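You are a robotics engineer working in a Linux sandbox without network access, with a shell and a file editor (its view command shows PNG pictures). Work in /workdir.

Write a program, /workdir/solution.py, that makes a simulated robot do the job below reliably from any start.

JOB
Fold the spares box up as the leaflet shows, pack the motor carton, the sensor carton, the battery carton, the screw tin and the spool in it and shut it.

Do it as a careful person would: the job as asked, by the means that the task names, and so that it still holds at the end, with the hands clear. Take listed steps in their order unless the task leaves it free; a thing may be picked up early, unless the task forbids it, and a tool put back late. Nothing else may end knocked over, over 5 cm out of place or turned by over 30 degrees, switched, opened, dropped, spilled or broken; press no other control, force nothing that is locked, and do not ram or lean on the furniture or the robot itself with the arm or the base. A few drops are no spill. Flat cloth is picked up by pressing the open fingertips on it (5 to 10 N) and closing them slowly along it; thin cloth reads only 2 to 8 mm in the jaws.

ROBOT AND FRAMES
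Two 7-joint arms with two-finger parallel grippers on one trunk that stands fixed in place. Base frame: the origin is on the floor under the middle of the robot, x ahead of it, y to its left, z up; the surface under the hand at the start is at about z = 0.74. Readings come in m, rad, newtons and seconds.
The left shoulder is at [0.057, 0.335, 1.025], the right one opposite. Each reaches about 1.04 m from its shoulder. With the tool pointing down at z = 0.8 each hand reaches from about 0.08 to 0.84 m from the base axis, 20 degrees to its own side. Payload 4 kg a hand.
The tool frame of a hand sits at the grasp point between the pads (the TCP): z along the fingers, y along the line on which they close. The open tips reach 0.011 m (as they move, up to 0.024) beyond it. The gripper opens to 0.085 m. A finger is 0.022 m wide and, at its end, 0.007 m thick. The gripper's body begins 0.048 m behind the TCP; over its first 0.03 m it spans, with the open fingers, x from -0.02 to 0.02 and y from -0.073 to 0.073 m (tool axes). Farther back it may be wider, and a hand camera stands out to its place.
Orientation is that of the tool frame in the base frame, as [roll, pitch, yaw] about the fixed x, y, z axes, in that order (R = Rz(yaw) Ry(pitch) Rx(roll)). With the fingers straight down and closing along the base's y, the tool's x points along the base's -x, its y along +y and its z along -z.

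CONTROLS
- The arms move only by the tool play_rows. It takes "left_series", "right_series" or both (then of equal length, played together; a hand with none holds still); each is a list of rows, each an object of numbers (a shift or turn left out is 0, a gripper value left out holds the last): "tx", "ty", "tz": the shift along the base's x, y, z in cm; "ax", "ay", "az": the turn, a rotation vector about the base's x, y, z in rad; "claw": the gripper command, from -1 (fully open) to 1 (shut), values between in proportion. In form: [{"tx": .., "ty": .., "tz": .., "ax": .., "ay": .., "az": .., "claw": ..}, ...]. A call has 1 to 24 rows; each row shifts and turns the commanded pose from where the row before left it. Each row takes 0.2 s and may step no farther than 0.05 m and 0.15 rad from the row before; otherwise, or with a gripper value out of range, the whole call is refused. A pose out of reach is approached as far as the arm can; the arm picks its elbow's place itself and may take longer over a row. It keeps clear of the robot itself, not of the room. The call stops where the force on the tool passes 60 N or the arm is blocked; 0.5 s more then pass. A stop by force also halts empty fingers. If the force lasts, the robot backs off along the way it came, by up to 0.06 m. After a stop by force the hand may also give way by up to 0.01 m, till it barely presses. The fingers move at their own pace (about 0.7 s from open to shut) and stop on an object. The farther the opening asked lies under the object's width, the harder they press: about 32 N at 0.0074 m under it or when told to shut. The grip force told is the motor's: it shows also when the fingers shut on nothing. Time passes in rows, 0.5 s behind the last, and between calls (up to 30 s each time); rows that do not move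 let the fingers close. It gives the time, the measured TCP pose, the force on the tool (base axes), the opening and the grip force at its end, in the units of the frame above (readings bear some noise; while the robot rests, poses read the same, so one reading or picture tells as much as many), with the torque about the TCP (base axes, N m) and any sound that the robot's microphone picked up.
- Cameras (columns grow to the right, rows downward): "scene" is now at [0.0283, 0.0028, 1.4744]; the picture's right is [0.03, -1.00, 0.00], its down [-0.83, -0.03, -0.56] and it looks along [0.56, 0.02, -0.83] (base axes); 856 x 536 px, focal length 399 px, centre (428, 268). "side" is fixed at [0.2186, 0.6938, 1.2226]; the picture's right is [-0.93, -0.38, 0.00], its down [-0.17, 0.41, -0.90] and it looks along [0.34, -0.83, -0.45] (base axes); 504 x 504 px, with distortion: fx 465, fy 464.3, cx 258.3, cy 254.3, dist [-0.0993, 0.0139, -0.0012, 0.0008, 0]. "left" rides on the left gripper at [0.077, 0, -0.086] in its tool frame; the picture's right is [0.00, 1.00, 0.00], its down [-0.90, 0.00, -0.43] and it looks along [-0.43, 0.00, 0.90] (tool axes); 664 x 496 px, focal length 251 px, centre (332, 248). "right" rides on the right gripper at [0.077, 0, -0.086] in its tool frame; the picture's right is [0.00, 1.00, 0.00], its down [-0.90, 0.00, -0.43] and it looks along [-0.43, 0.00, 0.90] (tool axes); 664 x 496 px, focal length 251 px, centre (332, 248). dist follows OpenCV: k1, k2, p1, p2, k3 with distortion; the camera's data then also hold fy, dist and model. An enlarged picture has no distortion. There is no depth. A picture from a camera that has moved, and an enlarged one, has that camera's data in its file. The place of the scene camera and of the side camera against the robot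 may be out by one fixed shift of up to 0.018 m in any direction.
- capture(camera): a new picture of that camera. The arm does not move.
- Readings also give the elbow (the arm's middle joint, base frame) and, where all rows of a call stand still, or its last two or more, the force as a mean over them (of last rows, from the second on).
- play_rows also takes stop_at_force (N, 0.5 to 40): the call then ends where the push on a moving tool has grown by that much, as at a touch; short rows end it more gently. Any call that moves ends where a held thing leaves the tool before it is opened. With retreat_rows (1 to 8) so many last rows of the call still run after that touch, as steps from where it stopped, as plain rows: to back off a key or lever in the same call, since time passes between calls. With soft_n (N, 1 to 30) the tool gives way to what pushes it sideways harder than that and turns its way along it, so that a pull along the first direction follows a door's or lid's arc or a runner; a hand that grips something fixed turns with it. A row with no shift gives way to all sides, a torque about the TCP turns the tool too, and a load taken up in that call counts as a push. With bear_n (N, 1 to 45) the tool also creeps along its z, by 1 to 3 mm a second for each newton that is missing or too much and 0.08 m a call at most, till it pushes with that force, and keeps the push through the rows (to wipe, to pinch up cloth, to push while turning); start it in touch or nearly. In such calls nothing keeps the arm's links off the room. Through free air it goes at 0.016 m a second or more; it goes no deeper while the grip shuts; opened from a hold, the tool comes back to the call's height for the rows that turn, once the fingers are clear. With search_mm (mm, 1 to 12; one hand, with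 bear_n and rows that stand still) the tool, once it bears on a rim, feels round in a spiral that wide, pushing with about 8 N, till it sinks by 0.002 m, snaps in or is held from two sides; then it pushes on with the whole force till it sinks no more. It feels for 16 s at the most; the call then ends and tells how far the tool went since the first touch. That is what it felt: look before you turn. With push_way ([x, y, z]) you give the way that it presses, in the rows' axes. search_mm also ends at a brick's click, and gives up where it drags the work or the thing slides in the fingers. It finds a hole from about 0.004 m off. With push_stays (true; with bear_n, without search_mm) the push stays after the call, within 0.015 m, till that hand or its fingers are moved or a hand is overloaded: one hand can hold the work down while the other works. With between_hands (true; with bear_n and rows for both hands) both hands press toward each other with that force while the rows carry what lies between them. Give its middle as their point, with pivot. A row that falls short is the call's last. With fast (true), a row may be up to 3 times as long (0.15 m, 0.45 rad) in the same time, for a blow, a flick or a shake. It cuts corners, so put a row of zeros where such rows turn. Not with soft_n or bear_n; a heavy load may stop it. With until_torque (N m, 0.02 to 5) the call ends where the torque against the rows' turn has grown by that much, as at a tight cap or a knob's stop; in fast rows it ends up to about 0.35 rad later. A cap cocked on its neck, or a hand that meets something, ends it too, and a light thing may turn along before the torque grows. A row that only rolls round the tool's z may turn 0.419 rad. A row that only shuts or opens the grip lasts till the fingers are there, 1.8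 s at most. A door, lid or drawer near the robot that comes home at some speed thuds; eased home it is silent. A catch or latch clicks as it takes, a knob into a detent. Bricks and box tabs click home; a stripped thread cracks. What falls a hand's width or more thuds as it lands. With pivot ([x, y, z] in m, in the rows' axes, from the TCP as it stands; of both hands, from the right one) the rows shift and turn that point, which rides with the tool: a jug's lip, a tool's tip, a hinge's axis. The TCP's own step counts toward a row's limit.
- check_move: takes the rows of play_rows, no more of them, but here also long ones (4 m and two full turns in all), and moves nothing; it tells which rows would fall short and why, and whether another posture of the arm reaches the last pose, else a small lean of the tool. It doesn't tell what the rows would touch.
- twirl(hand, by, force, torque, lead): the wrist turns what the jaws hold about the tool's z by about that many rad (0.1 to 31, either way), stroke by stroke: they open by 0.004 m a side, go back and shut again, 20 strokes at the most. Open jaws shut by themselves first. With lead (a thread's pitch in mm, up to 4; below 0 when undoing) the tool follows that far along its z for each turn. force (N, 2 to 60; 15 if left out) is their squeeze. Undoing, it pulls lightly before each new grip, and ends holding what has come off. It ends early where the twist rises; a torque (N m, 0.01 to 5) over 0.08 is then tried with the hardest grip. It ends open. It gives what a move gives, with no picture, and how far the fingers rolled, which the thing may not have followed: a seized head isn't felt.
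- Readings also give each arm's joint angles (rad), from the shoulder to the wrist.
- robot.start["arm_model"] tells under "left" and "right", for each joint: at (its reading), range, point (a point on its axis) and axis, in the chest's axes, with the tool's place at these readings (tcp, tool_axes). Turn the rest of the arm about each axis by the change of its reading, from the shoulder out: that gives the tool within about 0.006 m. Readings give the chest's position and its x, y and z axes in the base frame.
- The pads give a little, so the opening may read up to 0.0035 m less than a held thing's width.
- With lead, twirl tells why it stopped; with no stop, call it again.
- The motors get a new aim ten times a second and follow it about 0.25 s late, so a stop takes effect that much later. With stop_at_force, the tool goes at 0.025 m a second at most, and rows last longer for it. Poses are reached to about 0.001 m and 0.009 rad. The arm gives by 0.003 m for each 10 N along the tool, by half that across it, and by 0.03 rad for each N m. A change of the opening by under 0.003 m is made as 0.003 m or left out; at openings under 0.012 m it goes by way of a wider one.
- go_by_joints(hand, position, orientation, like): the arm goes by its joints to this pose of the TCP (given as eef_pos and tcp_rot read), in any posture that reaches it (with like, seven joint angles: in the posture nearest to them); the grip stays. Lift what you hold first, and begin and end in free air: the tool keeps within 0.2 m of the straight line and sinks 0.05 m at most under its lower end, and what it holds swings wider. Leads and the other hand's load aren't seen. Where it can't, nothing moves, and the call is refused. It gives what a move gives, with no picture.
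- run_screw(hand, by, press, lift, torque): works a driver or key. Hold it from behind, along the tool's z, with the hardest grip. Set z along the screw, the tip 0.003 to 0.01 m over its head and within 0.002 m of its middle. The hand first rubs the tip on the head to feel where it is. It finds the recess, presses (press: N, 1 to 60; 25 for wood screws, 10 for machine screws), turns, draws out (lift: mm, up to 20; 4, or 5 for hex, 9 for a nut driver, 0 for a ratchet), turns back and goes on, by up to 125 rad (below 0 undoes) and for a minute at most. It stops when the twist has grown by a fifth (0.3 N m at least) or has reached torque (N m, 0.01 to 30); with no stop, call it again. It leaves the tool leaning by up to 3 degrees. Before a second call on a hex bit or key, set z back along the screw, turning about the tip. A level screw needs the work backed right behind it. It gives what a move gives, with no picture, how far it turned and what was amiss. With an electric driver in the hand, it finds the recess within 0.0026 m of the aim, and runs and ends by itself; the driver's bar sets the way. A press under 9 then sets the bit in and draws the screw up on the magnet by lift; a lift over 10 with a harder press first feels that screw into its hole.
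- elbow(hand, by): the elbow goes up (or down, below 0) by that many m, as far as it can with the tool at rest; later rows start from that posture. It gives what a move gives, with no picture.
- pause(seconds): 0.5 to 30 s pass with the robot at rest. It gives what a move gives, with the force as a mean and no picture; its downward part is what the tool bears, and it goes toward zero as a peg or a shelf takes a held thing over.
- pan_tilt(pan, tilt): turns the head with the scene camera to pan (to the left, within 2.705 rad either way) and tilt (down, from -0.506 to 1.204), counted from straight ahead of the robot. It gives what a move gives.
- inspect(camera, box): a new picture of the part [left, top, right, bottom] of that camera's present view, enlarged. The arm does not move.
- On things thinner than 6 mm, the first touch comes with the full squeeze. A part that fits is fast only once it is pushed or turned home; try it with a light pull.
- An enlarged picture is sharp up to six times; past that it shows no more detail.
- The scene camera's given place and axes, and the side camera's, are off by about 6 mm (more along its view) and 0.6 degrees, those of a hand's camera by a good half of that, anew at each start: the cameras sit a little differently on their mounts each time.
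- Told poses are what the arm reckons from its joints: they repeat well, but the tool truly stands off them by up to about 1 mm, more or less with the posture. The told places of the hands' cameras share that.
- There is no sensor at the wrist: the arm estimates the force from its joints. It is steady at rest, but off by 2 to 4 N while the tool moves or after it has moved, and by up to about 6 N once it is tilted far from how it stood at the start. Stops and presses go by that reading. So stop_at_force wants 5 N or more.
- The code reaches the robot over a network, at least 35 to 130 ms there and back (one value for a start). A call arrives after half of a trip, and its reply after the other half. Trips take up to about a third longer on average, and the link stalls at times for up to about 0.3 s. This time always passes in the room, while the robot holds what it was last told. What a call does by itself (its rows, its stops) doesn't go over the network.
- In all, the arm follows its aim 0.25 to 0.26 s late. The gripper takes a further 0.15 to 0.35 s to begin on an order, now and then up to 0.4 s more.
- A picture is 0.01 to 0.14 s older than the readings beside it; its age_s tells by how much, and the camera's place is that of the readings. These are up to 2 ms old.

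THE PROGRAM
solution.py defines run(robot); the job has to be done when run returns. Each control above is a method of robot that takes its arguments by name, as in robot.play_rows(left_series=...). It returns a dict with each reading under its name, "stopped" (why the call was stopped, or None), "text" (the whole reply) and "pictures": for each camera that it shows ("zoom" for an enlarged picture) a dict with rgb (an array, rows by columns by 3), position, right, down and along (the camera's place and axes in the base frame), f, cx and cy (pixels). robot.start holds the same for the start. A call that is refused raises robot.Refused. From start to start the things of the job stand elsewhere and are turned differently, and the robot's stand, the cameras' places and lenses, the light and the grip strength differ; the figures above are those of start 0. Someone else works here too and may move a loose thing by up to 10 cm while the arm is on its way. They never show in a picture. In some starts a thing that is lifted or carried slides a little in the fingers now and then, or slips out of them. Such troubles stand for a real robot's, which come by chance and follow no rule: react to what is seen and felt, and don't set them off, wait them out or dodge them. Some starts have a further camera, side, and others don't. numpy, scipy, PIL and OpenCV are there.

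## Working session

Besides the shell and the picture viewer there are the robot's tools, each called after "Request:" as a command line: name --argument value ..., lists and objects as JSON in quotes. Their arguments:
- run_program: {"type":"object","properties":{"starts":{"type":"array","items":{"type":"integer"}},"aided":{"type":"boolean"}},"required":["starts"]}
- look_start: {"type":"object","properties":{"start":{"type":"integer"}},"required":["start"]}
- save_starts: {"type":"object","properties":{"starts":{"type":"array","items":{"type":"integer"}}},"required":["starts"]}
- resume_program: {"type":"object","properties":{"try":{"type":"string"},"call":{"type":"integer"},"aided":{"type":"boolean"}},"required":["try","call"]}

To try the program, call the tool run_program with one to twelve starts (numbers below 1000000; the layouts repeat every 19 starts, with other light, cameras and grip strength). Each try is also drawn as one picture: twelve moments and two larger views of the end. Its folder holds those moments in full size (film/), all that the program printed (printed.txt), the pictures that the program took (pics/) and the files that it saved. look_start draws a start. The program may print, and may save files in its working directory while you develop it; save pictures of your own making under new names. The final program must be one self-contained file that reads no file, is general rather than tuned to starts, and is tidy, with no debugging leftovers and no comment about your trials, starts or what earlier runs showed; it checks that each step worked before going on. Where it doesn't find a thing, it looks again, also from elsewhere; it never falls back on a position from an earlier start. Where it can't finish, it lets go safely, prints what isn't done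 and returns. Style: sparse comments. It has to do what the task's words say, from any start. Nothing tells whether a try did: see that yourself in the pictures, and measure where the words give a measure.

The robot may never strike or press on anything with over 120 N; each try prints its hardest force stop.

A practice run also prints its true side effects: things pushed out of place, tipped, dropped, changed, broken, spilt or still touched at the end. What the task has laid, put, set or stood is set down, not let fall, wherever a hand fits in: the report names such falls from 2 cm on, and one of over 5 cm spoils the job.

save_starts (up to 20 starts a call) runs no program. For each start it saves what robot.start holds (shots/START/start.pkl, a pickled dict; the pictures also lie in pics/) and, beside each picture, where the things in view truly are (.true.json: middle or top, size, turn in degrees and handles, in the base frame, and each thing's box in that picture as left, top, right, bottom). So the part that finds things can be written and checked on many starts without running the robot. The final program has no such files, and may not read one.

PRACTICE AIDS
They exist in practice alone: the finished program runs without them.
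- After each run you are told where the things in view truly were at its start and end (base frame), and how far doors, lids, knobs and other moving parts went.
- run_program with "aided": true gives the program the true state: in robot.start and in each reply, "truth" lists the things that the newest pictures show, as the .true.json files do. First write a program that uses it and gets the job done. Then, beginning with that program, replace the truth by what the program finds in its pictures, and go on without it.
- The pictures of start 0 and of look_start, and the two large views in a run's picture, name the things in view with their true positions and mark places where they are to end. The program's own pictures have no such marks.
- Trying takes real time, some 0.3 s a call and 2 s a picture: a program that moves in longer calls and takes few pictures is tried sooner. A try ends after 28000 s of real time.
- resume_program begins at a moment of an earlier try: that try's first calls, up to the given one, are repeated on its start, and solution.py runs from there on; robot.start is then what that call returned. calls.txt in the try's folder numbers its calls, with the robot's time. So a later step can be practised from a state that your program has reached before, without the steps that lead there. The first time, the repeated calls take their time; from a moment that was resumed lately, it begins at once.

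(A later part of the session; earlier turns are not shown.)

```bash
cd /workdir; cat src/a_model.py src/d_arms.py; cat build.py; sed -n 385,425p runs/084_start385/calls.txt | cut -c1-200
```

```text
"""Fold the spares box, pack the five spares in it and shut it.

Lengths are in mm and angles in degrees. The world frame is the base frame, moved up to the table top.
The box frame lies in the middle of the box's floor: x toward the robot, y toward the lid.
Hand F works on the front wall's side of the box, hand L on the lid's side.
"""
import re
from collections import namedtuple
from functools import partial

import cv2
import numpy as np
from scipy.spatial import cKDTree
from scipy.spatial.transform import Rotation

X, Y, Z = np.eye(3)
TABLE = 740 * Z
SIGNS = {'+': 1, '-': -1}


class Failed(Exception):
    pass


def sin(a):
    return np.sin(np.radians(a))


def cos(a):
    return np.cos(np.radians(a))


def norm(v):
    return np.linalg.norm(v, axis=-1)


def unit(v):
    v = np.asarray(v, float)
    return v / (norm(v)[..., None] + 1e-12)


def turn(v):
    return Rotation.from_rotvec(np.asarray(v, float), degrees=True).as_matrix()


def wrap(a, period=360):
    return (a + period / 2) % period - period / 2


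def grid(xs, ys, zs):
    return np.stack(np.meshgrid(xs, ys, zs, indexing='ij'), -1).astype(float)


# ---------------------------------------------------------------- the blank

CARD = 1.5
SIDE, END, WALL = 91.5, 76.7, 48.0
EAR, TOP, INNER = 73.2, 6.6, 45.0
LID, LID_SIDE, FLAP, WING = 143.0, 87.1, 39.3, 40.0
LID_END = END + WALL + LID


class Panel:
    """A convex panel in the flat blank. A corner (x, y, 1) begins a cut edge, (x, y, 0) a crease."""

    def __init__(self, name, parent, hinge, outward, corners):
        self.name, self.parent = name, parent
        self.hinge, self.outward = np.array([*hinge, CARD]), outward
        self.axis = np.cross(outward, Z)
        corners = np.array(corners, float)
        self.outline = corners[:, :2]
        ends = np.roll(self.outline, -1, 0)
        normals = unit((ends - self.outline) @ [[0, -1], [1, 0]])
        self.normals = normals * np.sign(((self.outline - self.outline.mean(0)) * normals).sum(1))[:, None]
        self.limits = (self.outline * self.normals).sum(1)
        rim = []
        for a, b, n, cut in zip(self.outline, ends, self.normals, corners[:, 2]):
            count = int(norm(b - a) / 5)
            rim += [[*(a + (b - a) * (i + .5) / count), CARD, *n, 0, cut] for i in range(count)]
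        self.rim = np.array(rim)
        inside = grid(np.arange(-140, 140, 10), np.arange(-180, 310, 10), CARD).reshape(-1, 3)
        self.points = np.r_[self.rim[:, :3], inside[self.outside(inside) < 0]]

    def outside(self, flat):
        return (flat[..., :2] @ self.normals.T - self.limits).max(-1)


def make_panels():
    def band(name, parent, y0, y1, x0, x1, sides=1, last=0):
        corners = [(x0, y0, sides), (x1, y1, last), (-x1, y1, sides), (-x0, y0, 0)]
        return Panel(name, parent, (0, y0), np.sign(y1) * Y, corners)

    top = -END - WALL
    panels = [band('floor', None, -END, END, SIDE, SIDE, sides=0),
              band('front', 'floor', -END, top, 92.3, 92.3),
              band('top', 'front', top, top - TOP, 88.4, 88.4),
              band('inner', 'top', top - TOP, top - TOP - INNER, 88.4, 85.9, last=1),
              band('back', 'floor', END, END + WALL, 91.5, 91.5),
              band('lid', 'back', END + WALL, LID_END, LID_SIDE, LID_SIDE, sides=0),
              band('flap', 'lid', LID_END, LID_END + FLAP, 82, 70, last=1)]
    for s, g in SIGNS.items():
        def sided(name, parent, hinge, outward, corners):
            panels.append(Panel(name + s, parent, (g * hinge[0], hinge[1]), outward,
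                                [(g * x, y, cut) for x, y, cut in corners]))
        sided('side', 'floor', (SIDE, 0), g * X,
              [(SIDE, -EAR, 0), (SIDE + WALL, -EAR, 1), (SIDE + WALL, EAR, 0), (SIDE, EAR, 0)])
        for name, v, end in (('front ear', -1, 132.2), ('back ear', 1, 128.8)):
            sided(name, 'side' + s, (0, v * EAR), v * Y,
                  [(94.3, v * EAR, 1), (94.3, v * end, 1), (127, v * end, 1), (137.5, v * (end - 20), 1),
                   (137.5, v * EAR, 0)])
        sided('wing', 'lid', (LID_SIDE, 0), g * X,
              [(LID_SIDE, 131, 1), (95, 132.5, 1), (102, 137, 1), (110, 145.5, 1), (118.5, 159, 1), (127, 174, 1),
               (127, 245.5, 1), (LID_SIDE, 260.5, 0)])
        sided('tab', 'inner', (0, 0), -Y, [(32.5, -175, 0), (33.5, -179.2, 1), (66.5, -179.2, 0), (67.5, -175, 0)])
    return {p.name: p for p in panels}


PANELS = make_panels()
CREASES = [n for n in PANELS if n != 'floor' and not n.startswith('tab')]
POSE = ('x', 'y', 'yaw')


def box_frame(state):
    axes = turn(Z * state['yaw'])
    if axes[0, 0] > 0:
        axes = axes * [-1, 1, 1]
    return axes, np.array([state['x'], state['y'], 0.])


def panel_frames(state):
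    """A box that is 'tipped' lies on its back wall and lid, with its floor in the air."""
    def folded(axes, origin, panel, angle):
        fold = turn(panel.axis * angle)
        return axes @ fold, origin + axes @ (panel.hinge - fold @ panel.hinge)

    frames = {'floor': folded(*box_frame(state), PANELS['back'], -state['back'] * state['tipped'])}
    for name, p in PANELS.items():
        if p.parent:
            frames[name] = folded(*frames[p.parent], p, state.get(name, 0))
    return frames


def in_box(state, points):
    axes, origin = box_frame(state)
    return (points - origin) @ axes


def blank_distance(state, points):
    flat = in_box(state, points)
    return np.min([p.outside(flat) for p in PANELS.values()], 0)


def card_points(state):
    return np.concatenate([origin + PANELS[n].points @ axes.T for n, (axes, origin) in panel_frames(state).items()])


# ---------------------------------------------------------------- the arms

OPEN = 85.2
WRIST = 309.5
Pose = namedtuple('Pose', 'place axes width')


def reach(width):
    """How far the fingertips stand beyond the TCP."""
    return np.sqrt(57.15 ** 2 - (width / 2 - 4.9) ** 2) - 32.04 - .9 * (1 - width / OPEN)


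def lean(way, angle):
    """The direction of the fingers when the hand's body leans that way."""
    return -Z * cos(angle) - unit(way) * sin(angle)


def tilt(z):
    axis = np.cross(-Z, z)
    return turn(unit(axis) * np.degrees(np.arctan2(norm(axis), -z[2])))


def difference(start, end):
    return end.place - start.place, Rotation.from_matrix(end.axes @ start.axes.T).as_rotvec(degrees=True)


def clearance(poses, obstacles):
    """The least gap between the gripper, taken as a few balls, and a tree of points."""
    gaps = []
    for place, axes, width in poses:
        end = reach(width)
        balls = [(0, 0, -70, 42), (0, 0, -130, 55), (0, 0, -200, 55), (70, 0, -90, 32)]
        for g in (1, -1):
            balls += [(5, g * (width / 2 + 6), end - 7, 7), (-5, g * (width / 2 + 6), end - 7, 7),
                      (0, g * (width / 2 + 6), end - 24, 11), (0, g * (width / 2 + 9), end - 46, 14),
                      (0, g * (width / 4 + 32), -45, 20)]
        balls = np.array(balls)
        gaps.append((obstacles.query(place + balls[:, :3] @ axes.T)[0] - balls[:, 3]).min())
    return min(gaps)


class Hand:
    """A hand's swing tells where its camera stands: 0 toward the robot, 90 inward, 180 away, 270 outward."""

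    def __init__(self, arms, name, side):
        self.arms, self.name, self.side = arms, name, side
        self.shoulder = np.array([60, 335 * side, 285.])
        self.aim = self.measured()

    def reading(self, key):
        return np.array(self.arms.reply[f'{self.name}_{key}'], float)

    def measured(self):
        return Pose(self.reading('eef_pos') * 1000 - TABLE,
                    Rotation.from_euler('xyz', self.reading('tcp_rot')).as_matrix(), self.reading('width') * 1000)

    def settle(self):
        self.aim = self.measured()._replace(width=self.aim.width)

    def tips(self):
        place, axes, width = self.measured()
        return place + axes[:, 2] * reach(width)

    def holds(self):
        return self.reading('finger_force') > 5

    def links(self):
        place, axes, width = self.measured()
        elbow, wrist = self.reading('elbow') * 1000 - TABLE, place - WRIST * axes[:, 2]
        return [(self.shoulder, elbow, 70), (elbow, wrist, 60), (wrist, place - 90 * axes[:, 2], 58),
                (place + axes @ [0, 0, -105], place + axes @ [70, 0, -95], 36),
                *((place + axes @ [0, g * (width / 4 + 30), -55], place + axes @ [0, g * (width / 2 + 5), 12], 19)
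                  for g in (1, -1))]

    def heading(self, swing):
        return np.array([-cos(swing), -self.side * sin(swing), 0])

    def pose(self, tips, z, swing, width, finger=None):
        """'tips' lies midway between the fingertips, or at the pad's end of the finger on the given side."""
        x = tilt(z) @ self.heading(swing)
        y = np.cross(z, x)
        place = tips - reach(width) * z
        if finger is not None:
            place = place - y * np.sign(y @ finger) * width / 2
        return Pose(place, np.c_[x, y, z], width)

    def reaches(self, pose):
        return 275 < norm(pose.place - WRIST * pose.axes[:, 2] - self.shoulder) < 715

    def swing_toward(self, way):
        return (np.degrees(np.arctan2(-self.side * way[1], -way[0])) + 35) % 360 - 35

    def swing(self, pose):
        return self.swing_toward(tilt(pose.axes[:, 2]).T @ pose.axes[:, 0])

    def route(self, goal, height):
        ends = []
        for pose in (self.aim, goal):
            tips = pose.place + reach(pose.width) * pose.axes[:, 2]
            ends.append(np.r_[tips[:2], max(tips[2], height), pose.axes[:, 2], self.swing(pose)])
        steps = np.linspace(*ends, int(max(abs(ends[1][6] - ends[0][6]) / 8, norm(ends[1][:3] - ends[0][:3]) / 46)) + 2)
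        widths = [self.aim.width] + [goal.width] * (len(steps) - 1)
        return [self.pose(v[:3], unit(v[3:6]), v[6], w) for v, w in zip(steps, widths)] + [goal]

    def course(self, poses, step):
        """One pose for each row."""
        course = [self.aim]
        for pose in poses:
            shift, twist = difference(course[-1], pose)
            count = int(max(norm(shift) / step, norm(twist) / min(8.4, step / 1.57))) + 1
            course += [Pose(pose.place - shift * k, turn(-twist * k) @ pose.axes, pose.width)
                       for k in np.arange(count)[::-1] / count]
        return course[1:]

    def rows(self, course):
        rows = []
        for pose in course:
            shift, twist = difference(self.aim, pose)
            values = *shift / 10, *np.radians(twist), np.clip(1 - 2 * pose.width / OPEN, -1, 1)
            rows.append(dict(zip(('tx', 'ty', 'tz', 'ax', 'ay', 'az', 'claw'), map(float, values))))
            self.aim = pose
        return rows

    def go(self, poses, step=40, **options):
        return self.arms.move({self: poses}, step, **options)

    def shifted(self, shift):
        return self.aim._replace(place=self.aim.place + shift)

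    def set_width(self, width):
        self.go([self.aim._replace(width=width)])

    def touch(self, depth, force=6):
        if not self.go([self.shifted(-(depth + 8) * Z)], stop_at_force=force)['stopped']:
            raise Failed('nothing was felt under the hand')
        return self.aim.place[2]

    def bear(self, force, shift=0):
        self.go([self.shifted(shift * k) for k in (0, 0, 0, 0, 1, 1, 1)],
                bear_n=force, push_stays=True, push_way=[0, 0, -1])

    def press(self, force):
        """Bears straight down. The arm strays outward under load, so the hand is drawn in by as much."""
        shift = .2 * (force - self.reading('force')[2]) * unit((self.shoulder - self.aim.place) * [1, 1, 0])
        self.go([self.shifted(shift * k) for k in (.4, .7, .9, 1, 1, 1, 1)],
                bear_n=force, push_stays=True, push_way=[0, 0, -1])

    def rise(self, height):
        self.settle()
        self.go([self.shifted(height * Z)])
        self.settle()


class Arms:
    def __init__(self, robot):
        self.robot, self.reply, self.clicks, self.grasp = robot, robot.start, 0, None
        self.hands = Hand(self, 'left', 1), Hand(self, 'right', -1)

    def note(self, reply):
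        self.reply = reply
        self.clicks += sum(line.count('click') for line in reply['text'].split('\n') if line.startswith('heard'))
        return reply

    def move(self, ways, step=40, **options):
        courses = {hand: hand.course(poses, step) for hand, poses in ways.items()}
        count = max(map(len, courses.values()))
        for course in courses.values():
            course += course[-1:] * (count - len(course))
        for first in range(0, count, 24):
            reply = self.note(self.robot.play_rows(**options, **{
                hand.name + '_series': hand.rows(course[first:first + 24]) for hand, course in courses.items()}))
            short = re.search('.*short by.*', reply['text'])
            if short or reply['stopped']:
                break
        if short or reply['stopped'] or 'bear_n' in options:
            for hand in courses:
                hand.settle()
        if short:
            raise Failed(short[0])
        slid = re.search(r'row (\d+).*left the tool', reply['stopped'] or '')
        if slid and not self.grasp:
            done = min(first + int(slid[1]), count - 1)
            return self.move({hand: course[done:] for hand, course in courses.items()}, step * 1.01, **options)
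        if reply['stopped'] and (slid or 'stop_at_force' not in options):
            raise Failed(reply['stopped'])
        return reply

    def wait(self, seconds):
        self.note(self.robot.pause(seconds=seconds))

    def links(self):
        return [link for hand in self.hands for link in hand.links()]


import sys,glob,pickle,base64,zlib
o=dict(resume='',last='99',verbose='{}',tries='1',save='1',final='0',extra='',split='0',snap=''); o.update(a.split('=',1) for a in sys.argv[1:])
src=''.join(open(f).read().rstrip()+'\n\n\n' for f in sorted(glob.glob('/workdir/src/[a-f]_*.py')))
if o['final']=='1': src+=open('/workdir/src/g_run.py').read()
else:
    blob=''
    if o['resume']:
        run,i=o['resume'].split(':'); raw=open(f'/workdir/runs/{run}/state{int(i):02d}.pkl','rb').read(); blob=base64.b64encode(zlib.compress(raw)).decode(); print('resume',run,'call',pickle.loads(raw)['n'])
    src+=f"RESUME={blob!r}\nLAST={o['last']}\nVERBOSE={o['verbose']}\nTRIES={o['tries']}\nSAVE={o['save']}\nSPLIT={o['split']}\nSNAP={o['snap']!r}\n"+open('/workdir/dev/dbg.py').read()+(open(o['extra']).read() if o['extra'] else '')
open('/workdir/solution.py','w').write(src); compile(src,'solution.py','exec')
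385 889.2 s play_rows
386 889.4 s inspect
387 890.1 s inspect
388 890.9 s inspect
389 894.9 s play_rows
390 896.0 s pause
391 896.3 s capture
392 898.9 s play_rows
393 903.4 s play_rows
394 903.5 s inspect
395 904.3 s inspect
396 905.1 s inspect
397 908.9 s play_rows
398 910.1 s pause
399 910.2 s capture
400 912.8 s play_rows
401 917.4 s play_rows
402 917.5 s inspect
403 918.2 s inspect
404 919.0 s inspect
405 923.0 s play_rows
406 924.1 s pause
407 924.2 s capture
408 926.9 s play_rows
409 931.4 s play_rows
410 932.6 s play_rows
```

```bash
cd /workdir; for r in $(ls -d runs/0[7-8][0-9]_start*); do if [ -s $r/printed.txt ] && [ $(wc -l < $r/printed.txt) -lt 15 ]; then echo "$r: $(cut -c1-130 $r/printed.txt | uniq -c | tr '\n' '|')"; fi; done | cut -c1-420; cat dev/dbg.py; ls dev
```

```text
runs/075_start324:       1 pack the motor carton: the motor carton is not in the fingers|
runs/075_start326:       1 lock the front wall: the tabs did not click|      4 lock the front wall: the box is not where it was|      1 not done: lock the front wall, fold the back wall, fold the flap, fold the near wing, fold the far wing, pack the motor carton, pa|
runs/075_start336:       2 shut the lid: the lid did not stay shut|
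runs/075_start337:       2 fold the near side wall: the side+ rests at 65 degrees|
runs/075_start340:       1 make room: the battery carton is not in the fingers|
runs/079_start336:       1 off [ 0.8 -1.4  0.4]|      1 start [2. 0. 4.] ba=86.3 li=81.1 fl=92.0|      1 (83, 80) [2. 2. 6.] ba=86.7 li=82.3 fl=92.2|      1 (85, 81) [3. 1. 8.] ba=86.8 li=82.4 fl=92.3|      1 (87, 81.4) [ 3.  2. 13.] ba=86.9 li=82.5 fl=92.4|      1 (88.5, 81.7) [ 4.  2. 15.] ba=87.0 li=82.5 fl=92.5|      1 (90, 82) [ 5.  3. 19.] ba=87.2 li=82.4 fl=92.8|      1 (92, 82) [ 6.  4. 24.] ba=87.6 li=82.1 f
runs/080_start342:       5 pack the spool: the spool is not in the fingers|      1 not done: pack the spool, check the contents, shut the lid|
runs/080_start347:       1 make room: stopped in row 8 (right hand): the held thing left the tool; the commanded pose is now the measured one|      1 make room: stopped in row 4 (right hand): the held thing left the tool; the commanded pose is now the measured one|      1 make room: stopped in row 19 (right hand): the held thing left the tool; the commanded pose is now the measured one|
runs/080_start348:       1 pack the motor carton: stopped in row 4 (left hand): the held thing left the tool; the commanded pose is now the measured one|      1 pack the screw tin: stopped in row 3 (left hand): the held thing left the tool; the commanded pose is now the measured one|
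runs/080_start349:       1 fold the near side wall: the side+ rests at 61 degrees|
runs/080_start354:       1 pack the battery carton: stopped in row 4 (right hand): the held thing left the tool; the commanded pose is now the measured one|
runs/080_start360:       5 pack the screw tin: the screw tin is not in the fingers|      1 not done: pack the screw tin, pack the spool, check the contents, shut the lid|
runs/080_start364:       1 pack the spool: the spool is not in the fingers|
runs/082_start360:       1 motor carton | 3.5: w-0.4 f6.0 2.0s | 4.5: w-0.4 f9.9 1.3s | 5.0: w-0.4 f9.6 1.3s | 6.0: w-0.4 f11.7 1.2s | 7.5: w-0.4 f15.7 1.3s|      1 sensor carton | 3.5: w-0.3 f5.9 1.2s | 4.5: w-0.3 f7.9 1.4s | 5.0: w-0.3 f9.5 1.2s | 6.0: w-0.3 f11.5 1.3s | 7.5: w-1.0 f15.1 1.2s|      1 battery carton | 3.5: w-0.1 f6.0 1.1s | 4.5: w-0.1 f18.6 1.9s | 5.0: w-0.1 f19.0 1.7s | 6.0: w-0.1 f19.1 1.8s | 7.5:
runs/083_start31:       1 grip motor carton 23.5 27.7 16.6 N|      1 grip sensor carton 25.5 29.5 15.4 N|      1 grip battery carton 29.5 33.8 16.9 N|      1 grip screw tin 33.5 38.2 16.8 N|      1 grip spool 37.5 41.0 17.5 N|      1 tight|      1 14:317 15:338 16:359 17:381 18:403 19:425 20:427|      1 END 21 call 451 x=430 y=56 ya=179 li=93 ba=87 wi-=98 wi+=100 fl=87 be-=89 fe-=90 fe+=90 in=87 to=92 fr=89 si+=90 si
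runs/084_start385:       1 pack the motor carton: stopped in row 8 (left hand): the held thing left the tool; the commanded pose is now the measured one|      6 pack the motor carton: the motor carton is not under the hand|      1 not done: pack the motor carton, pack the sensor carton, pack the battery carton, pack the screw tin, pack the spool, check the co|
runs/084_start394:       7 find the blank and the spares: the pictures of the blank do not agree|      1 not done: find the blank and the spares, make room, fold the far side wall, fold the near side wall, fold the far front ear, fold |
runs/084_start397:       1 pack the sensor carton: the sensor carton is not in the fingers|
import pickle, time, base64, zlib, traceback
np.set_printoptions(suppress=True, precision=1, linewidth=200)
NAMES={'front wall':'front','wall top':'top','inner wall':'inner','back wall':'back','lid':'lid','lid flap':'flap'}
for a,s in(('right','+'),('left','-')): NAMES.update({a+' side':'side'+s,a+' front ear':'front ear'+s,a+' back ear':'back ear'+s,a+' lid wing':'wing'+s})
def short(n): return ''.join(w[:2 if ' ' not in n else 1] for w in n.rstrip('+-').split())+(n[-1] if n[-1] in '+-' else '')
RANGE=np.array([[-3.05433, 3.05433], [-2.19911, 2.19911], [-3.05433, 3.05433], [0.03491, 2.53073], [-3.05433, 3.05433], [-2.04204, 2.04204], [-3.05433, 3.05433]])
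class Spy:
    def __init__(s,robot,n=0): s.r=robot; s.start=robot.start; s.Refused=robot.Refused; s.n=n; s.truth={}; s.fresh=set(); s.take(robot.start); s.verbose=False; s.J=None; s.joints=[]; s.tight=[]
    def take(s,r):
        if r.get('truth'): s.fresh={t['name'] for t in r['truth']}; s.truth.update({t['name']:t for t in r['truth']})
    def __getattr__(s,k):
        f=getattr(s.r,k)
        def g(**kw):
            ser=[q for q in kw if q.endswith('_series')]
            if s.verbose and SPLIT and ser and len(kw)==len(ser) and len(kw[ser[0]])>SPLIT and max(abs(r.get(c,0)) for r in kw[ser[0]] for c in('tx','ty','tz'))<2.01 and max(abs(r.get('tz',0))+abs(r.get('ty',0)) for r in kw[ser[0]])>0 and s.J.arms.slow:
                text=''
                for i in range(0,len(kw[ser[0]]),SPLIT):
                    r=g(**{q:kw[q][i:i+SPLIT] for q in ser}); text+=r['text']+'\n'
                    if r['stopped'] or 'short by' in r['text']: break
                return {**r,'text':text,'stopped':r['stopped'] and re.sub(r'row (\d+)',lambda m:'row %d'%(int(m[1])+i),r['stopped'])}
            r=f(**kw); s.n+=1; s.take(r)
            for h in('left','right'):
                if h+'_joint angles' in r:
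                    q=np.array(r[h+'_joint angles']); s.joints.append((s.n,h,q)); m=np.minimum(q-RANGE[:,0],RANGE[:,1]-q)
                    if m.min()<.06 and h+'_series' in kw: s.tight.append('%d%s%d'%(s.n,h[0],m.argmin()+1))
            extra=[l for l in r['text'].split('\n') if l.startswith(('heard','stopped')) and 'stop_at_force' not in kw or 'short by' in l or 'leant' in l or 'left the' in l]
            if extra: print('  !!',s.n,[e[:170] for e in extra])
            if s.verbose and k in('play_rows','pause'):
                J=s.J; J.arms.reply=r; A=box_frame(J.state)[0]; T=s.true()
                print('   .',s.n,*['%s %s w%.0f %s'%(H,in_box(J.state,h.tips()).round().astype(int),h.measured().width,(h.reading('force')@A).round().astype(int)) for H,h in(('F',J.F),('L',J.L))],' '.join('%s=%.0f'%(short(n),T[n]) for n in s.verbose if n in T),'box %.0f %.0f'%tuple(in_box(J.state,np.array([T['x'],T['y'],0]))[:2]) if 'x' in T else '')
                if SNAP and k=='play_rows':
                    cam=SNAP if SNAP in s.start['pictures'] else 'scene'; v=J.overview if cam=='scene' else View(cam,s.start['pictures'][cam]) if cam in s.start['pictures'] else None
                    px=v.project(J.world([0,0,30])[None])[0]; q=v.f*190/norm(J.world([0,0,30])-v.place)
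                    z=s.r.inspect(camera=cam,box=[int(px[0]-q),int(px[1]-q*.63),int(px[0]+q),int(px[1]+q*.63)]); s.n+=1; s.take(z); cv2.imwrite('v%04d.png'%(s.n-1),z['pictures']['zoom']['rgb'][...,::-1])
            return r
        return g
    def true(s,fresh=False):
        T={}
        if 'spares box' not in s.truth: return T
        b=s.truth['spares box']; mir=cos(b['yaw'])>0
        T=dict(x=b['centre'][0]*1000,y=b['centre'][1]*1000,yaw=b['yaw'])
        for n,t in s.truth.items():
            if n[11:] in NAMES and 'now' in t and (n in s.fresh or not fresh):
                k=NAMES[n[11:]]
                if mir and k[-1] in '+-': k=k[:-1]+'+-'[k[-1]=='+']
                T[k]=t['now']
        return T
def pack_view(v): return dict(camera=v.camera,links=v.links,rgb=v.rgb.astype(np.uint8),position=(v.told_place+TABLE)/1000,right=v.told_axes[:,0],down=v.told_axes[:,1],along=v.told_axes[:,2],f=v.f,cx=v.centre[0]+.5,cy=v.centre[1]+.5)
_move=Arms.move
def move(self,ways,step=40,**o): self.slow=step<30; return _move(self,ways,step,**o)
Arms.move=move
class Dev(Job):
    def zoom(self,*a,**k): self.last_view=super().zoom(*a,**k); return self.last_view
    def refine(self,before,unsure,held):
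        sc,s=super().refine(before,unsure,held); T=self.robot.true(); Fr=self.robot.true(True)
        if sc<.68 or any(abs(s[n]-T.get(n,s[n]))>6 for n in unsure if n not in("top","flap")) or T and max(abs(s['x']-T['x']),abs(s['y']-T['y']))>2.5 or norm([s['x']-before['x'],s['y']-before['y']])>30:
            print(' T',self.robot.n,'%.0f %.0f %.1f'%(s['x'],s['y'],s['yaw']),'e %.1f %.1f %.1f'%(s['x']-T['x'],s['y']-T['y'],wrap(s['yaw']-T['yaw'])) if T else '','a%.2f'%sc,' '.join('%s=%.0f(%s%.0f)'%(short(n),s[n],'' if n in Fr else '~',T.get(n,-99)) for n in unsure))
        if SAVE: pickle.dump(dict(view=pack_view(self.last_view),before=before,after=s,unsure=unsure,truth=T,fresh=Fr),open('t%04d.pkl'%self.robot.n,'wb'))
        return sc,s
    def spot(self,spare,view,middle,span,least):
        got=[]; m=spare.match; spare.match=lambda *a:(got.append(m(*a)),got[-1])[1]
        try: r=super().spot(spare,view,middle,span,least)
        finally: del spare.match
        score,place,yaw,lie=got[0]; t=self.robot.truth.get(spare.name); err=(place-np.array(t['centre'])*1000)[:2] if t else np.zeros(2)
        if (score<least+.06*(span>4) or norm(err)>4) and (r or span<150 or norm(err)<5): print(' S',self.robot.n,spare.name[:6],view.camera,span,'%.2f'%score,place.round().astype(int),'lie',spare.lies.index(lie),'e',err,'%.0f'%(0 if lie.round or not t else wrap(yaw-t['yaw'],180)))
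        if SAVE and score<.45 and span<150: pickle.dump(dict(view=pack_view(view),state=self.state,name=spare.name,middle=middle,span=span,truth=t),open('s%04d.pkl'%self.robot.n,'wb'))
        return r
    def dump(self,i):
        d=dict(i=i,n=self.robot.n,state=self.state,table=self.table.__dict__,F=self.F.name,overview={**pack_view(self.overview),'rgb':None},spares=[(s.place,s.yaw,0,s.lies.index(s.lie),s.fallen) for s in self.spares],aims=[tuple(h.aim) for h in self.arms.hands],truth=self.robot.truth,extra={k:v for k,v in self.__dict__.items() if k in('goal','unsure')})
        pickle.dump(d,open('state%02d.pkl'%i,'wb'))
    def load(self,d):
        self.state={'tipped':0,**d['state']}; self.table=Table.__new__(Table); self.table.__dict__=d['table']; self.__dict__.update(d['extra'])
        self.F,self.L=self.arms.hands if d['F']=='left' else self.arms.hands[::-1]
        self.overview=View('scene',{**d['overview'],'rgb':np.zeros((536,856,3))}).mount(self.state); self.robot.n=d['n']; self.robot.truth={**d['truth'],**self.robot.truth}
        for s,k in zip(self.spares,d['spares']): s.place,s.yaw,_,n,s.fallen=(*k,0,False)[:5]; s.lie=s.lies[n]
        for h,a in zip(self.arms.hands,d['aims']): h.aim=h.aim._replace(width=a[2])
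def run(robot):
    robot=Spy(robot); J=robot.J=Dev(robot); first=0; marks=[]; failed=False; J.fails=[]
    if RESUME: d=pickle.loads(zlib.decompress(base64.b64decode(RESUME))); J.load(d); first=d['i']
    for i,(name,step) in enumerate(J.steps()):
        if i<first: continue
        if i>LAST: break
        if i: J.dump(i)
        marks.append('%d:%d'%(i,robot.n)); VERBOSE and print('#',i,name[-12:],robot.n)
        robot.verbose=VERBOSE.get(i,False)
        if not attempt(J,name,step): failed=True; break
    else: i+=1
    if J.table and not failed: J.dump(i)
    pickle.dump(robot.joints,open('joints.pkl','wb')); print('tight',*robot.tight); print(*marks); print('END',i,'call',robot.n,' '.join('%s=%.0f'%(short(n),v) for n,v in robot.true().items()))
def attempt(J,name,step):
    for k in range(TRIES):
        try:
            if k: J.recover()
            step(); return True
        except (Failed,J.robot.Refused) as e:
            print('FAILED',J.robot.n,name,':',str(e)[:200]); J.fails.append('%d %s: %s'%(J.robot.n,name,str(e)[:70]))
c_things_old.py
dbg.py
e1.py
e10.py
e11.py
e12.py
e13.py
e14.py
e15.py
e16.py
e17.py
e18.py
e19.py
e2.py
e20.py
e21.py
e22.py
e23.py
e24.py
e25.py
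e26.py
e27.py
e3.py
e4.py
e5.py
e6.py
e7.py
e8.py
e9.py
ed.py
final_v1.py
final_v1b.py
final_v2.py
final_v3.py
final_v4.py
final_v5.py
lib0.py
lib1.py
lib2.py
m1.py
maps.py
mont.py
offline.py
soldev.py
src_nudge
src_v1b
src_v2
src_v3
src_v4
src_v5
src_v5b
t1.py
t2.py
t3.py
t4.py
t5.py
t6.py
t_agree.py
t_teal.py
ta.py
td.py
te.py
tf.py
tm.py
tr.py
ts.py
tt.py
tv.py
tw.py
x.py
x_326.py
x_336.py
x_aside.py
x_drop.py
x_force.py
x_grip.py
x_grip2.py
x_lockfail.py
x_lockv.py
x_reach.py
x_slip.py
x_tip.py
```

```bash
cd /workdir; cat dev/x_drop.py dev/x_slip.py dev/x_tip.py; ls runs/057_start31 runs/083_start31; ls -d runs/*/ | while read r; do [ -f $r/state14.pkl ] && echo -n "$r "; done
```

```text
def run(robot):
    robot=Spy(robot); J=robot.J=Dev(robot); J.survey(); D=[]; rng=np.random.default_rng(int(J.state['x']*100))
    def keep(v,kind): D.append(dict(view=pack_view(v),kind=kind,truth={s.name:robot.truth.get(s.name) for s in J.spares},fresh=set(robot.fresh)))
    def near(p): return min(J.arms.hands,key=lambda h:norm(h.shoulder-p))
    def true(s): return np.array(robot.truth[s.name]['centre'])*[1000,1000,0]
    try:
        tin=J.spares[3]; h=near(tin.place)
        for sw in (0,70,140,210):
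            J.travel(h,h.pose(tin.place+[*rng.uniform(-15,15,2),75],lean((h.shoulder-tin.place)*[1,1,0],12),sw,50)); keep(J.capture(h.name),'up')
        J.park(h); keep(J.zoom(tin.place+grid([-110,110],[-110,110],0)),'up')
        for k,s in enumerate(J.spares):
            J.find([s]); h=near(s.place)
            sw=min((h.swing_toward(turn(Z*(s.yaw+a))@X) for a in((90,270) if not s.round else range(0,360,30))),key=lambda a:abs(a-150))
            z=lean((h.shoulder-s.place)*[1,1,0],10 if s.place[0]>700 else 0)
            p=h.pose(s.place+6*Z,z,sw,s.length+14); J.travel(h,p._replace(place=p.place+60*Z)); h.go([p],stop_at_force=8); h.set_width(s.length-3.5)
            spot=J.world([0,(-30,180,0,0,0)[k],0]) if k<2 and rng.random()<.5 or k==3 and rng.random()<.3 else s.place*1
            a=rng.choice([65,80,95]); way=unit((h.shoulder-spot)*[1,1,0]); sw=h.swing_toward(-way)
            h.travel(h.pose(spot+130*Z,-Z if spot[0]<700 else lean(way,15),sw,s.length-3.5),130)
            try: h.go([h.pose(spot+130*Z,lean(way,a/2),sw,s.length-3.5),h.pose(spot+rng.uniform(60,110)*Z,lean(way,a),sw,s.length-3.5)])
            except Failed as e: print(e)
            h.set_width(OPEN); J.arms.wait(2); h.go([h.pose(spot+170*Z,lean(way,45),sw,OPEN),h.pose(spot+170*Z,lean(way,10),sw,OPEN)]); J.park(h); J.capture('scene'); J.zoom(spot+grid([-150,150],[-150,150],0))
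            t=robot.truth[s.name]; print(s.name,a,spot,t['centre'],t['size'],t['tilt'],s.name in robot.fresh)
            c=true(s); keep(J.zoom(c+grid([-110,110],[-110,110],0)),s.name); h=near(c)
            try:
                h.travel(h.pose(c+[*rng.uniform(-15,15,2),90],lean((h.shoulder-c)*[1,1,0],12),rng.uniform(0,200),60),130); keep(J.capture(h.name),s.name)
            except Failed as e: print(e)
            J.park(h)
    except Failed as e: print('FAILED',e)
    pickle.dump(dict(D=D,state=J.state),open('data.pkl','wb'))
SEED=int('@SEED@'); rng=np.random.default_rng(SEED); LEFT={}
_travel=Dev.travel
def travel(self,hand,goal):
    g=self.arms.grasp
    if g and LEFT.setdefault(g.spare.name,2) and within(in_box(self.state,goal.place),-90,90,-70,70) and not self.packed(g.spare):
        LEFT[g.spare.name]-=1
        c=hand.course(self.route(hand,goal),48); o=rng.uniform(-25,25)
        fine=[Pose(a.place+(b.place-a.place)*t,b.axes,b.width) for a,b in zip(c,c[1:]) for t in np.arange(0,1,.05)]
        k=next(i for i,p in enumerate(fine) if within(in_box(self.state,p.place),-91-o,91+o,-77-o,77+o) or i==len(fine)-1)
        self.arms.grasp=None
        hand.go(c[:k//20+1]+[fine[k]],49); hand.go([fine[k]._replace(width=g.width+16)]); self.arms.grasp=g; self.arms.wait(2)
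        z=self.zoom(self.world(grid([-170,150],[-130,130],0))); t=self.robot.truth[g.spare.name]; self.n_slip=self.robot.n
        print('SLIP',g.spare.name[:6],'at',in_box(self.state,fine[k].place).round(),'->',in_box(self.state,np.array(t['centre'])*1000-TABLE).round(),g.spare.name in self.robot.fresh)
        raise Failed('test')
    _travel(self,hand,goal)
Dev.travel=travel
def attempt(J,name,step):
    bad=0
    for k in range(12):
        try:
            if k:
                J.recover(); z=J.zoom(J.world(grid([-170,150],[-130,130],0))); cv2.imwrite('d%04d.png'%J.robot.n,z.rgb[...,::-1].astype(np.uint8))
            step(); return True
        except (Failed,J.robot.Refused) as e:
            if str(e)!='test':
                print('FAILED',J.robot.n,name,':',str(e)[:100]); bad+=1
                if bad>=BAD: break
    J.recover(); return True
BAD=5
_stray=Table.stray
def stray(self,view,middle,span,tray,shapes):
    J=JOB[0]; t=J.robot.truth[JOB[1].name]
    pickle.dump(dict(view=pack_view(view),state=J.state,middle=middle,span=span,shapes=shapes,truth=t,table=self.__dict__),open('y%04d.pkl'%J.robot.n,'wb'))
    p=_stray(self,view,middle,span,tray,shapes); print('  stray',J.robot.n,span,in_box(J.state,p)[:2].round(),'true',in_box(J.state,np.array(t['centre'])*1000-TABLE).round()); return p
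Table.stray=stray
JOB=[]; _nudge=Dev.nudge
def nudge(self,spare):
    JOB[:]=self,spare; T=self.robot.true(); _nudge(self,spare); self.zoom(self.world(grid([-170,150],[-130,130],0))); U=self.robot.true()
    print('  nudged to',in_box(self.state,spare.place)[:2].round(),'true',in_box(self.state,np.array(self.robot.truth[spare.name]['centre'])*1000-TABLE).round(),'box moved %.0f %.0f'%(U['x']-T['x'],U['y']-T['y']))
Dev.nudge=nudge
Dev.spot=Job.spot
_steps=Job.steps
def steps(self):
    S=list(_steps(self))
    once=[]
    def back():
        if not once:
            once.append(1); t=self.travel
            def travel(hand,goal):
                if self.state['back']>12: del self.travel; raise Failed('forced')
                t(hand,goal)
            self.travel=travel
        S[10][1]()
    def flap():
        if len(once)<2:
            once.append(1); self.goal={**self.goal,'x':self.goal['x']+25,'y':self.goal['y']+30,'yaw':self.goal['yaw']+6}
        S[11][1]()
    def wing():
        if len(once)<3:
            once.append(1); self.set_down(); self.state['tipped']=True; print('rocked over', self.robot.n)
        S[12][1]()
    return S[:10]+[('back',back),('flap',flap),('wing',wing)]+S[13:]
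Dev.steps=steps
_refine=Dev.refine
def refine(self,b,u,h):
    r=Job.refine(self,b,u,h); print(' R',self.robot.n,'%.2f'%r[0],'tip',int(r[1]['tipped']),' '.join('%s=%.0f'%(k,r[1][k]) for k in ('x','y','yaw','back')),'true back %.0f z %.0f'%(self.robot.true().get('back',-1),self.robot.truth['spares box']['centre'][2]*1000-741)); return r
Dev.refine=refine
runs/057_start31:
calls.txt
film
film.png
joints.pkl
pics
printed.txt
solution.py
state01.pkl
state02.pkl
state03.pkl
state04.pkl
state05.pkl
state06.pkl
state07.pkl
state08.pkl
state09.pkl
state10.pkl
state11.pkl
state12.pkl
state13.pkl
state14.pkl
state15.pkl
state16.pkl
state17.pkl
state18.pkl
state19.pkl
state20.pkl
state21.pkl
t0040.pkl
t0067.pkl
t0071.pkl
t0079.pkl
t0081.pkl
t0086.pkl
t0093.pkl
t0099.pkl
t0100.pkl
t0105.pkl
t0111.pkl
t0117.pkl
t0118.pkl
t0124.pkl
t0133.pkl
t0134.pkl
t0140.pkl
t0149.pkl
t0150.pkl
t0157.pkl
t0167.pkl
t0168.pkl
t0174.pkl
t0183.pkl
t0184.pkl
t0190.pkl
t0196.pkl
t0201.pkl
t0228.pkl
t0229.pkl
t0238.pkl
t0243.pkl
t0249.pkl
t0255.pkl
t0256.pkl
t0261.pkl
t0268.pkl
t0274.pkl
t0275.pkl
t0280.pkl
t0286.pkl
t0292.pkl
t0293.pkl
t0298.pkl
t0307.pkl
t0317.pkl
t0318.pkl
t0327.pkl
t0339.pkl
t0348.pkl
t0360.pkl
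t0370.pkl
t0382.pkl
t0392.pkl
t0404.pkl
t0414.pkl
t0426.pkl
t0428.pkl
t0432.pkl
t0451.pkl

runs/083_start31:
calls.txt
film
film.png
joints.pkl
pics
printed.txt
solution.py
state14.pkl
state15.pkl
state16.pkl
state17.pkl
state18.pkl
state19.pkl
state20.pkl
state21.pkl
t0318.pkl
t0327.pkl
t0339.pkl
t0348.pkl
t0360.pkl
t0370.pkl
t0382.pkl
t0392.pkl
t0404.pkl
t0414.pkl
t0426.pkl
t0428.pkl
t0432.pkl
t0451.pkl
runs/050_start6/ runs/053_start0/ runs/053_start2/ runs/053_start3/ runs/055_start14/ runs/055_start2/ runs/055_start3/ runs/055_start7/ runs/056_start20/ runs/056_start23/ runs/056_start24/ runs/056_start27/ runs/056_start30/ runs/056_start33/ runs/057_start28/ runs/057_start29/ runs/057_start31/ runs/057_start32/ runs/057_start34/ runs/057_start35/ runs/061_start31/ runs/062_start31/ runs/071_start31/ runs/074_start31/ runs/083_start31/ 
```

```bash
cd /workdir; diff <(cat dev/src_nudge/[a-g]*.py) <(cat dev/src_v2/[a-g]*.py) | grep '^<' | cut -c1-170 | head -90; ls -d runs/05[89]* runs/06[0-8]*
```

```text
<         self.place, self.yaw, self.lie, self.awry, self.nudges = None, 0, self.lies[0], False, 0
<         return max((lie.match(view, middle, span) for lie in self.lies[:2 + self.awry]), key=lambda m: m.score)
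< def marks(view, bare):
<     """The cells of GRID that do not look like the table, most of which 'bare' shows."""
<     logs = view.logs(GRID)
<     light = cv2.GaussianBlur(logs.mean(-1), (0, 0), .8)
<     hue = cv2.GaussianBlur(logs - logs.mean(-1, keepdims=True), (0, 0), 1)
<     marked = (norm(hue - np.median(hue[bare], 0)) > .2) | (light < np.median(light[bare]) - .7)
<     return marked | (cv2.morphologyEx(light, cv2.MORPH_GRADIENT, np.ones((3, 3))) > .12)
< 
< 
<         light = cv2.GaussianBlur(view.logs(GRID).mean(-1), (0, 0), .8)
<         marked = marks(view, middle & (GRID[..., 0] < 800) & self.top & ~known) & self.top & ~known
<     def stray(self, view, middle, span, tray, shapes):
<         """The middle of the largest patch near 'middle' that is neither card nor table nor a known thing."""
<         card = teal_cells(view)
<         known = morph(silhouette(view, shapes) | card, cv2.MORPH_DILATE, 2, 2)
<         near = (norm(GRID - middle) < span) & view.shows(GRID) & ~known
<         odd = marks(view, self.top & view.shows(GRID) & ~known & ~self.taken) | silhouette(view, tray)
<         odd = morph(morph(odd & near, cv2.MORPH_CLOSE, 3, 3), cv2.MORPH_OPEN, 5, 5)
<         _, labels, stats, _ = cv2.connectedComponentsWithStats(odd.astype(np.uint8))
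<         areas = stats[:, 4]
<         areas[0] = areas[labels[self.taken]] = 0
<         if areas.max() * GRID_STEP ** 2 < 300:
<             raise Failed('no stray thing is in view')
<         return view.ground(view.project(GRID[labels == areas.argmax()].mean(0)), 25) * [1, 1, 0]
<         self.F = self.L = self.overview = self.table = self.goal = self.wanted = None
<         spare, self.wanted = self.wanted, None
<         if spare and spare.awry:
<             self.nudge(spare)
<             self.wanted = missing[0]
<         self.wanted = spare
<                 spare.awry = True
<         self.arms.grasp, self.wanted = grasp, None
<             spare.awry = True
<             self.arms.grasp, spare.awry, spare.place = None, True, hand.tips() * [1, 1, 0]
< 
<     def nudge(self, spare):
<         """Draws a spare that leans, stands up or is hemmed in toward free room, with the fingertips on its top."""
<         others, place = [s.points() for s in self.spares if s is not spare], spare.place * [1, 1, 0]
<         for span in (130, 50):
<             place = self.table.stray(self.look_down(place), place, span, box_shapes(self.state)[:1], others)
<         points = self.obstacles(spare).data
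<         upright = cKDTree(points[points[:, 2] > 8] * [1, 1, 0])
< 
<         def room(way):
<             gaps = upright.query(place + np.outer(np.arange(10, 46, 5), way))[0]
<             return gaps.mean() * (gaps.min() > 4)
< 
<         way = max((turn(Z * angle) @ X for angle in range(0, 360, 15)), key=room)
<         hand = min(self.arms.hands, key=lambda h: norm(h.shoulder - place))
<         swing = (hand.swing_toward(way) + 15) % 180 - 15
<         self.travel(hand, hand.pose(place + 4 * way + 75 * Z, -Z, swing, 0))
<         hand.touch(70)
<         hand.go([hand.aim] * 2 + [hand.shifted(35 * way)], 6, bear_n=6, push_way=[0, 0, -1])
<         hand.rise(70)
<         self.park(hand)
<         spare.place = place + 35 * way
<         spare.nudges += 1
<             options.append((abs(shift) + 5 * crowded.sum() + 60 * on_seam + 25 * moves, goal))
<             z = unit(lean(-X, 5 * near) - along * np.interp(b, (65, 102), (.45, 0)))
<         """One hand rolls the inner wall over and holds it; the other presses the wall's top till the tabs click."""
<         hand, other, standing = self.F, self.L, self.state['front'] > 82
<         self.unsure = {'front': (40, 95)}
<             hand.go([fork(*k) for k in ((115, 74, 60, 25), (90, 81, 60, 25), (66, 80, 60, 25), (48, 69, 60, 25),
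<                                         (40, 51, 58, 25))], 7)
<             for k in ((41, 41, 45, 22), (48, 29, 34, 17), (56, 22, 24, 10), (62, 19, 16, 4), (68, 17, 9, 0)):
<         loose, tight = fork(56.5, 16, 22, 0), fork(73.2, 16, 0, 0)
<         hand.go([tight] * 2)
<         self.arms.wait(2)
<         hand.go([loose] * 3)
<         self.state.update(front=90, top=50, inner=110)
<         other.rise(70)
<         other.go(other.route(self.pose(other, (-58, -72, 75), lean((-1, 2, 0), 33), 270, 0), 90), 48)
<         other.touch(28)
<         other.bear(34, 4 * box_frame(self.state)[0][:, 1])
<         self.arms.wait(4)
<         for light, hard in ((6, 34), (4, 38), (3, 40), (2, 40), (1, 41), (1, 41)):
<             hand.go([tight] * 3)
<             other.bear(light)
<             other.bear(hard)
<             hand.go([fork(66, 16, 15, 0)] * 3)
<             self.arms.wait(3)
<             if self.arms.clicks >= 2:
<                 break
<         other.rise(50)
<         hand.go([fork(60, 16, 26, 0)] * 3 + [fork(60, 80, 26, 0)])
<         if self.state['front'] < 82 or self.arms.clicks < 2 and not standing:
<         """Whether the spare lies in the box, and leaves room for the wings and the flap."""
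<         return within(in_box(self.state, spare.points()), 7 - SIDE, SIDE - 7, 12 - END, END).all()
runs/058_start29
runs/059_start29
runs/060_start101
runs/060_start102
runs/060_start109
runs/060_start112
runs/060_start113
runs/060_start115
runs/061_start31
runs/062_start31
runs/063_start209
runs/063_start211
runs/063_start212
runs/063_start213
runs/063_start214
runs/063_start217
runs/063_start218
runs/063_start219
runs/063_start220
runs/063_start221
runs/064_start31
runs/065_start31
runs/066_start31
runs/067_start31
runs/068_start31
```

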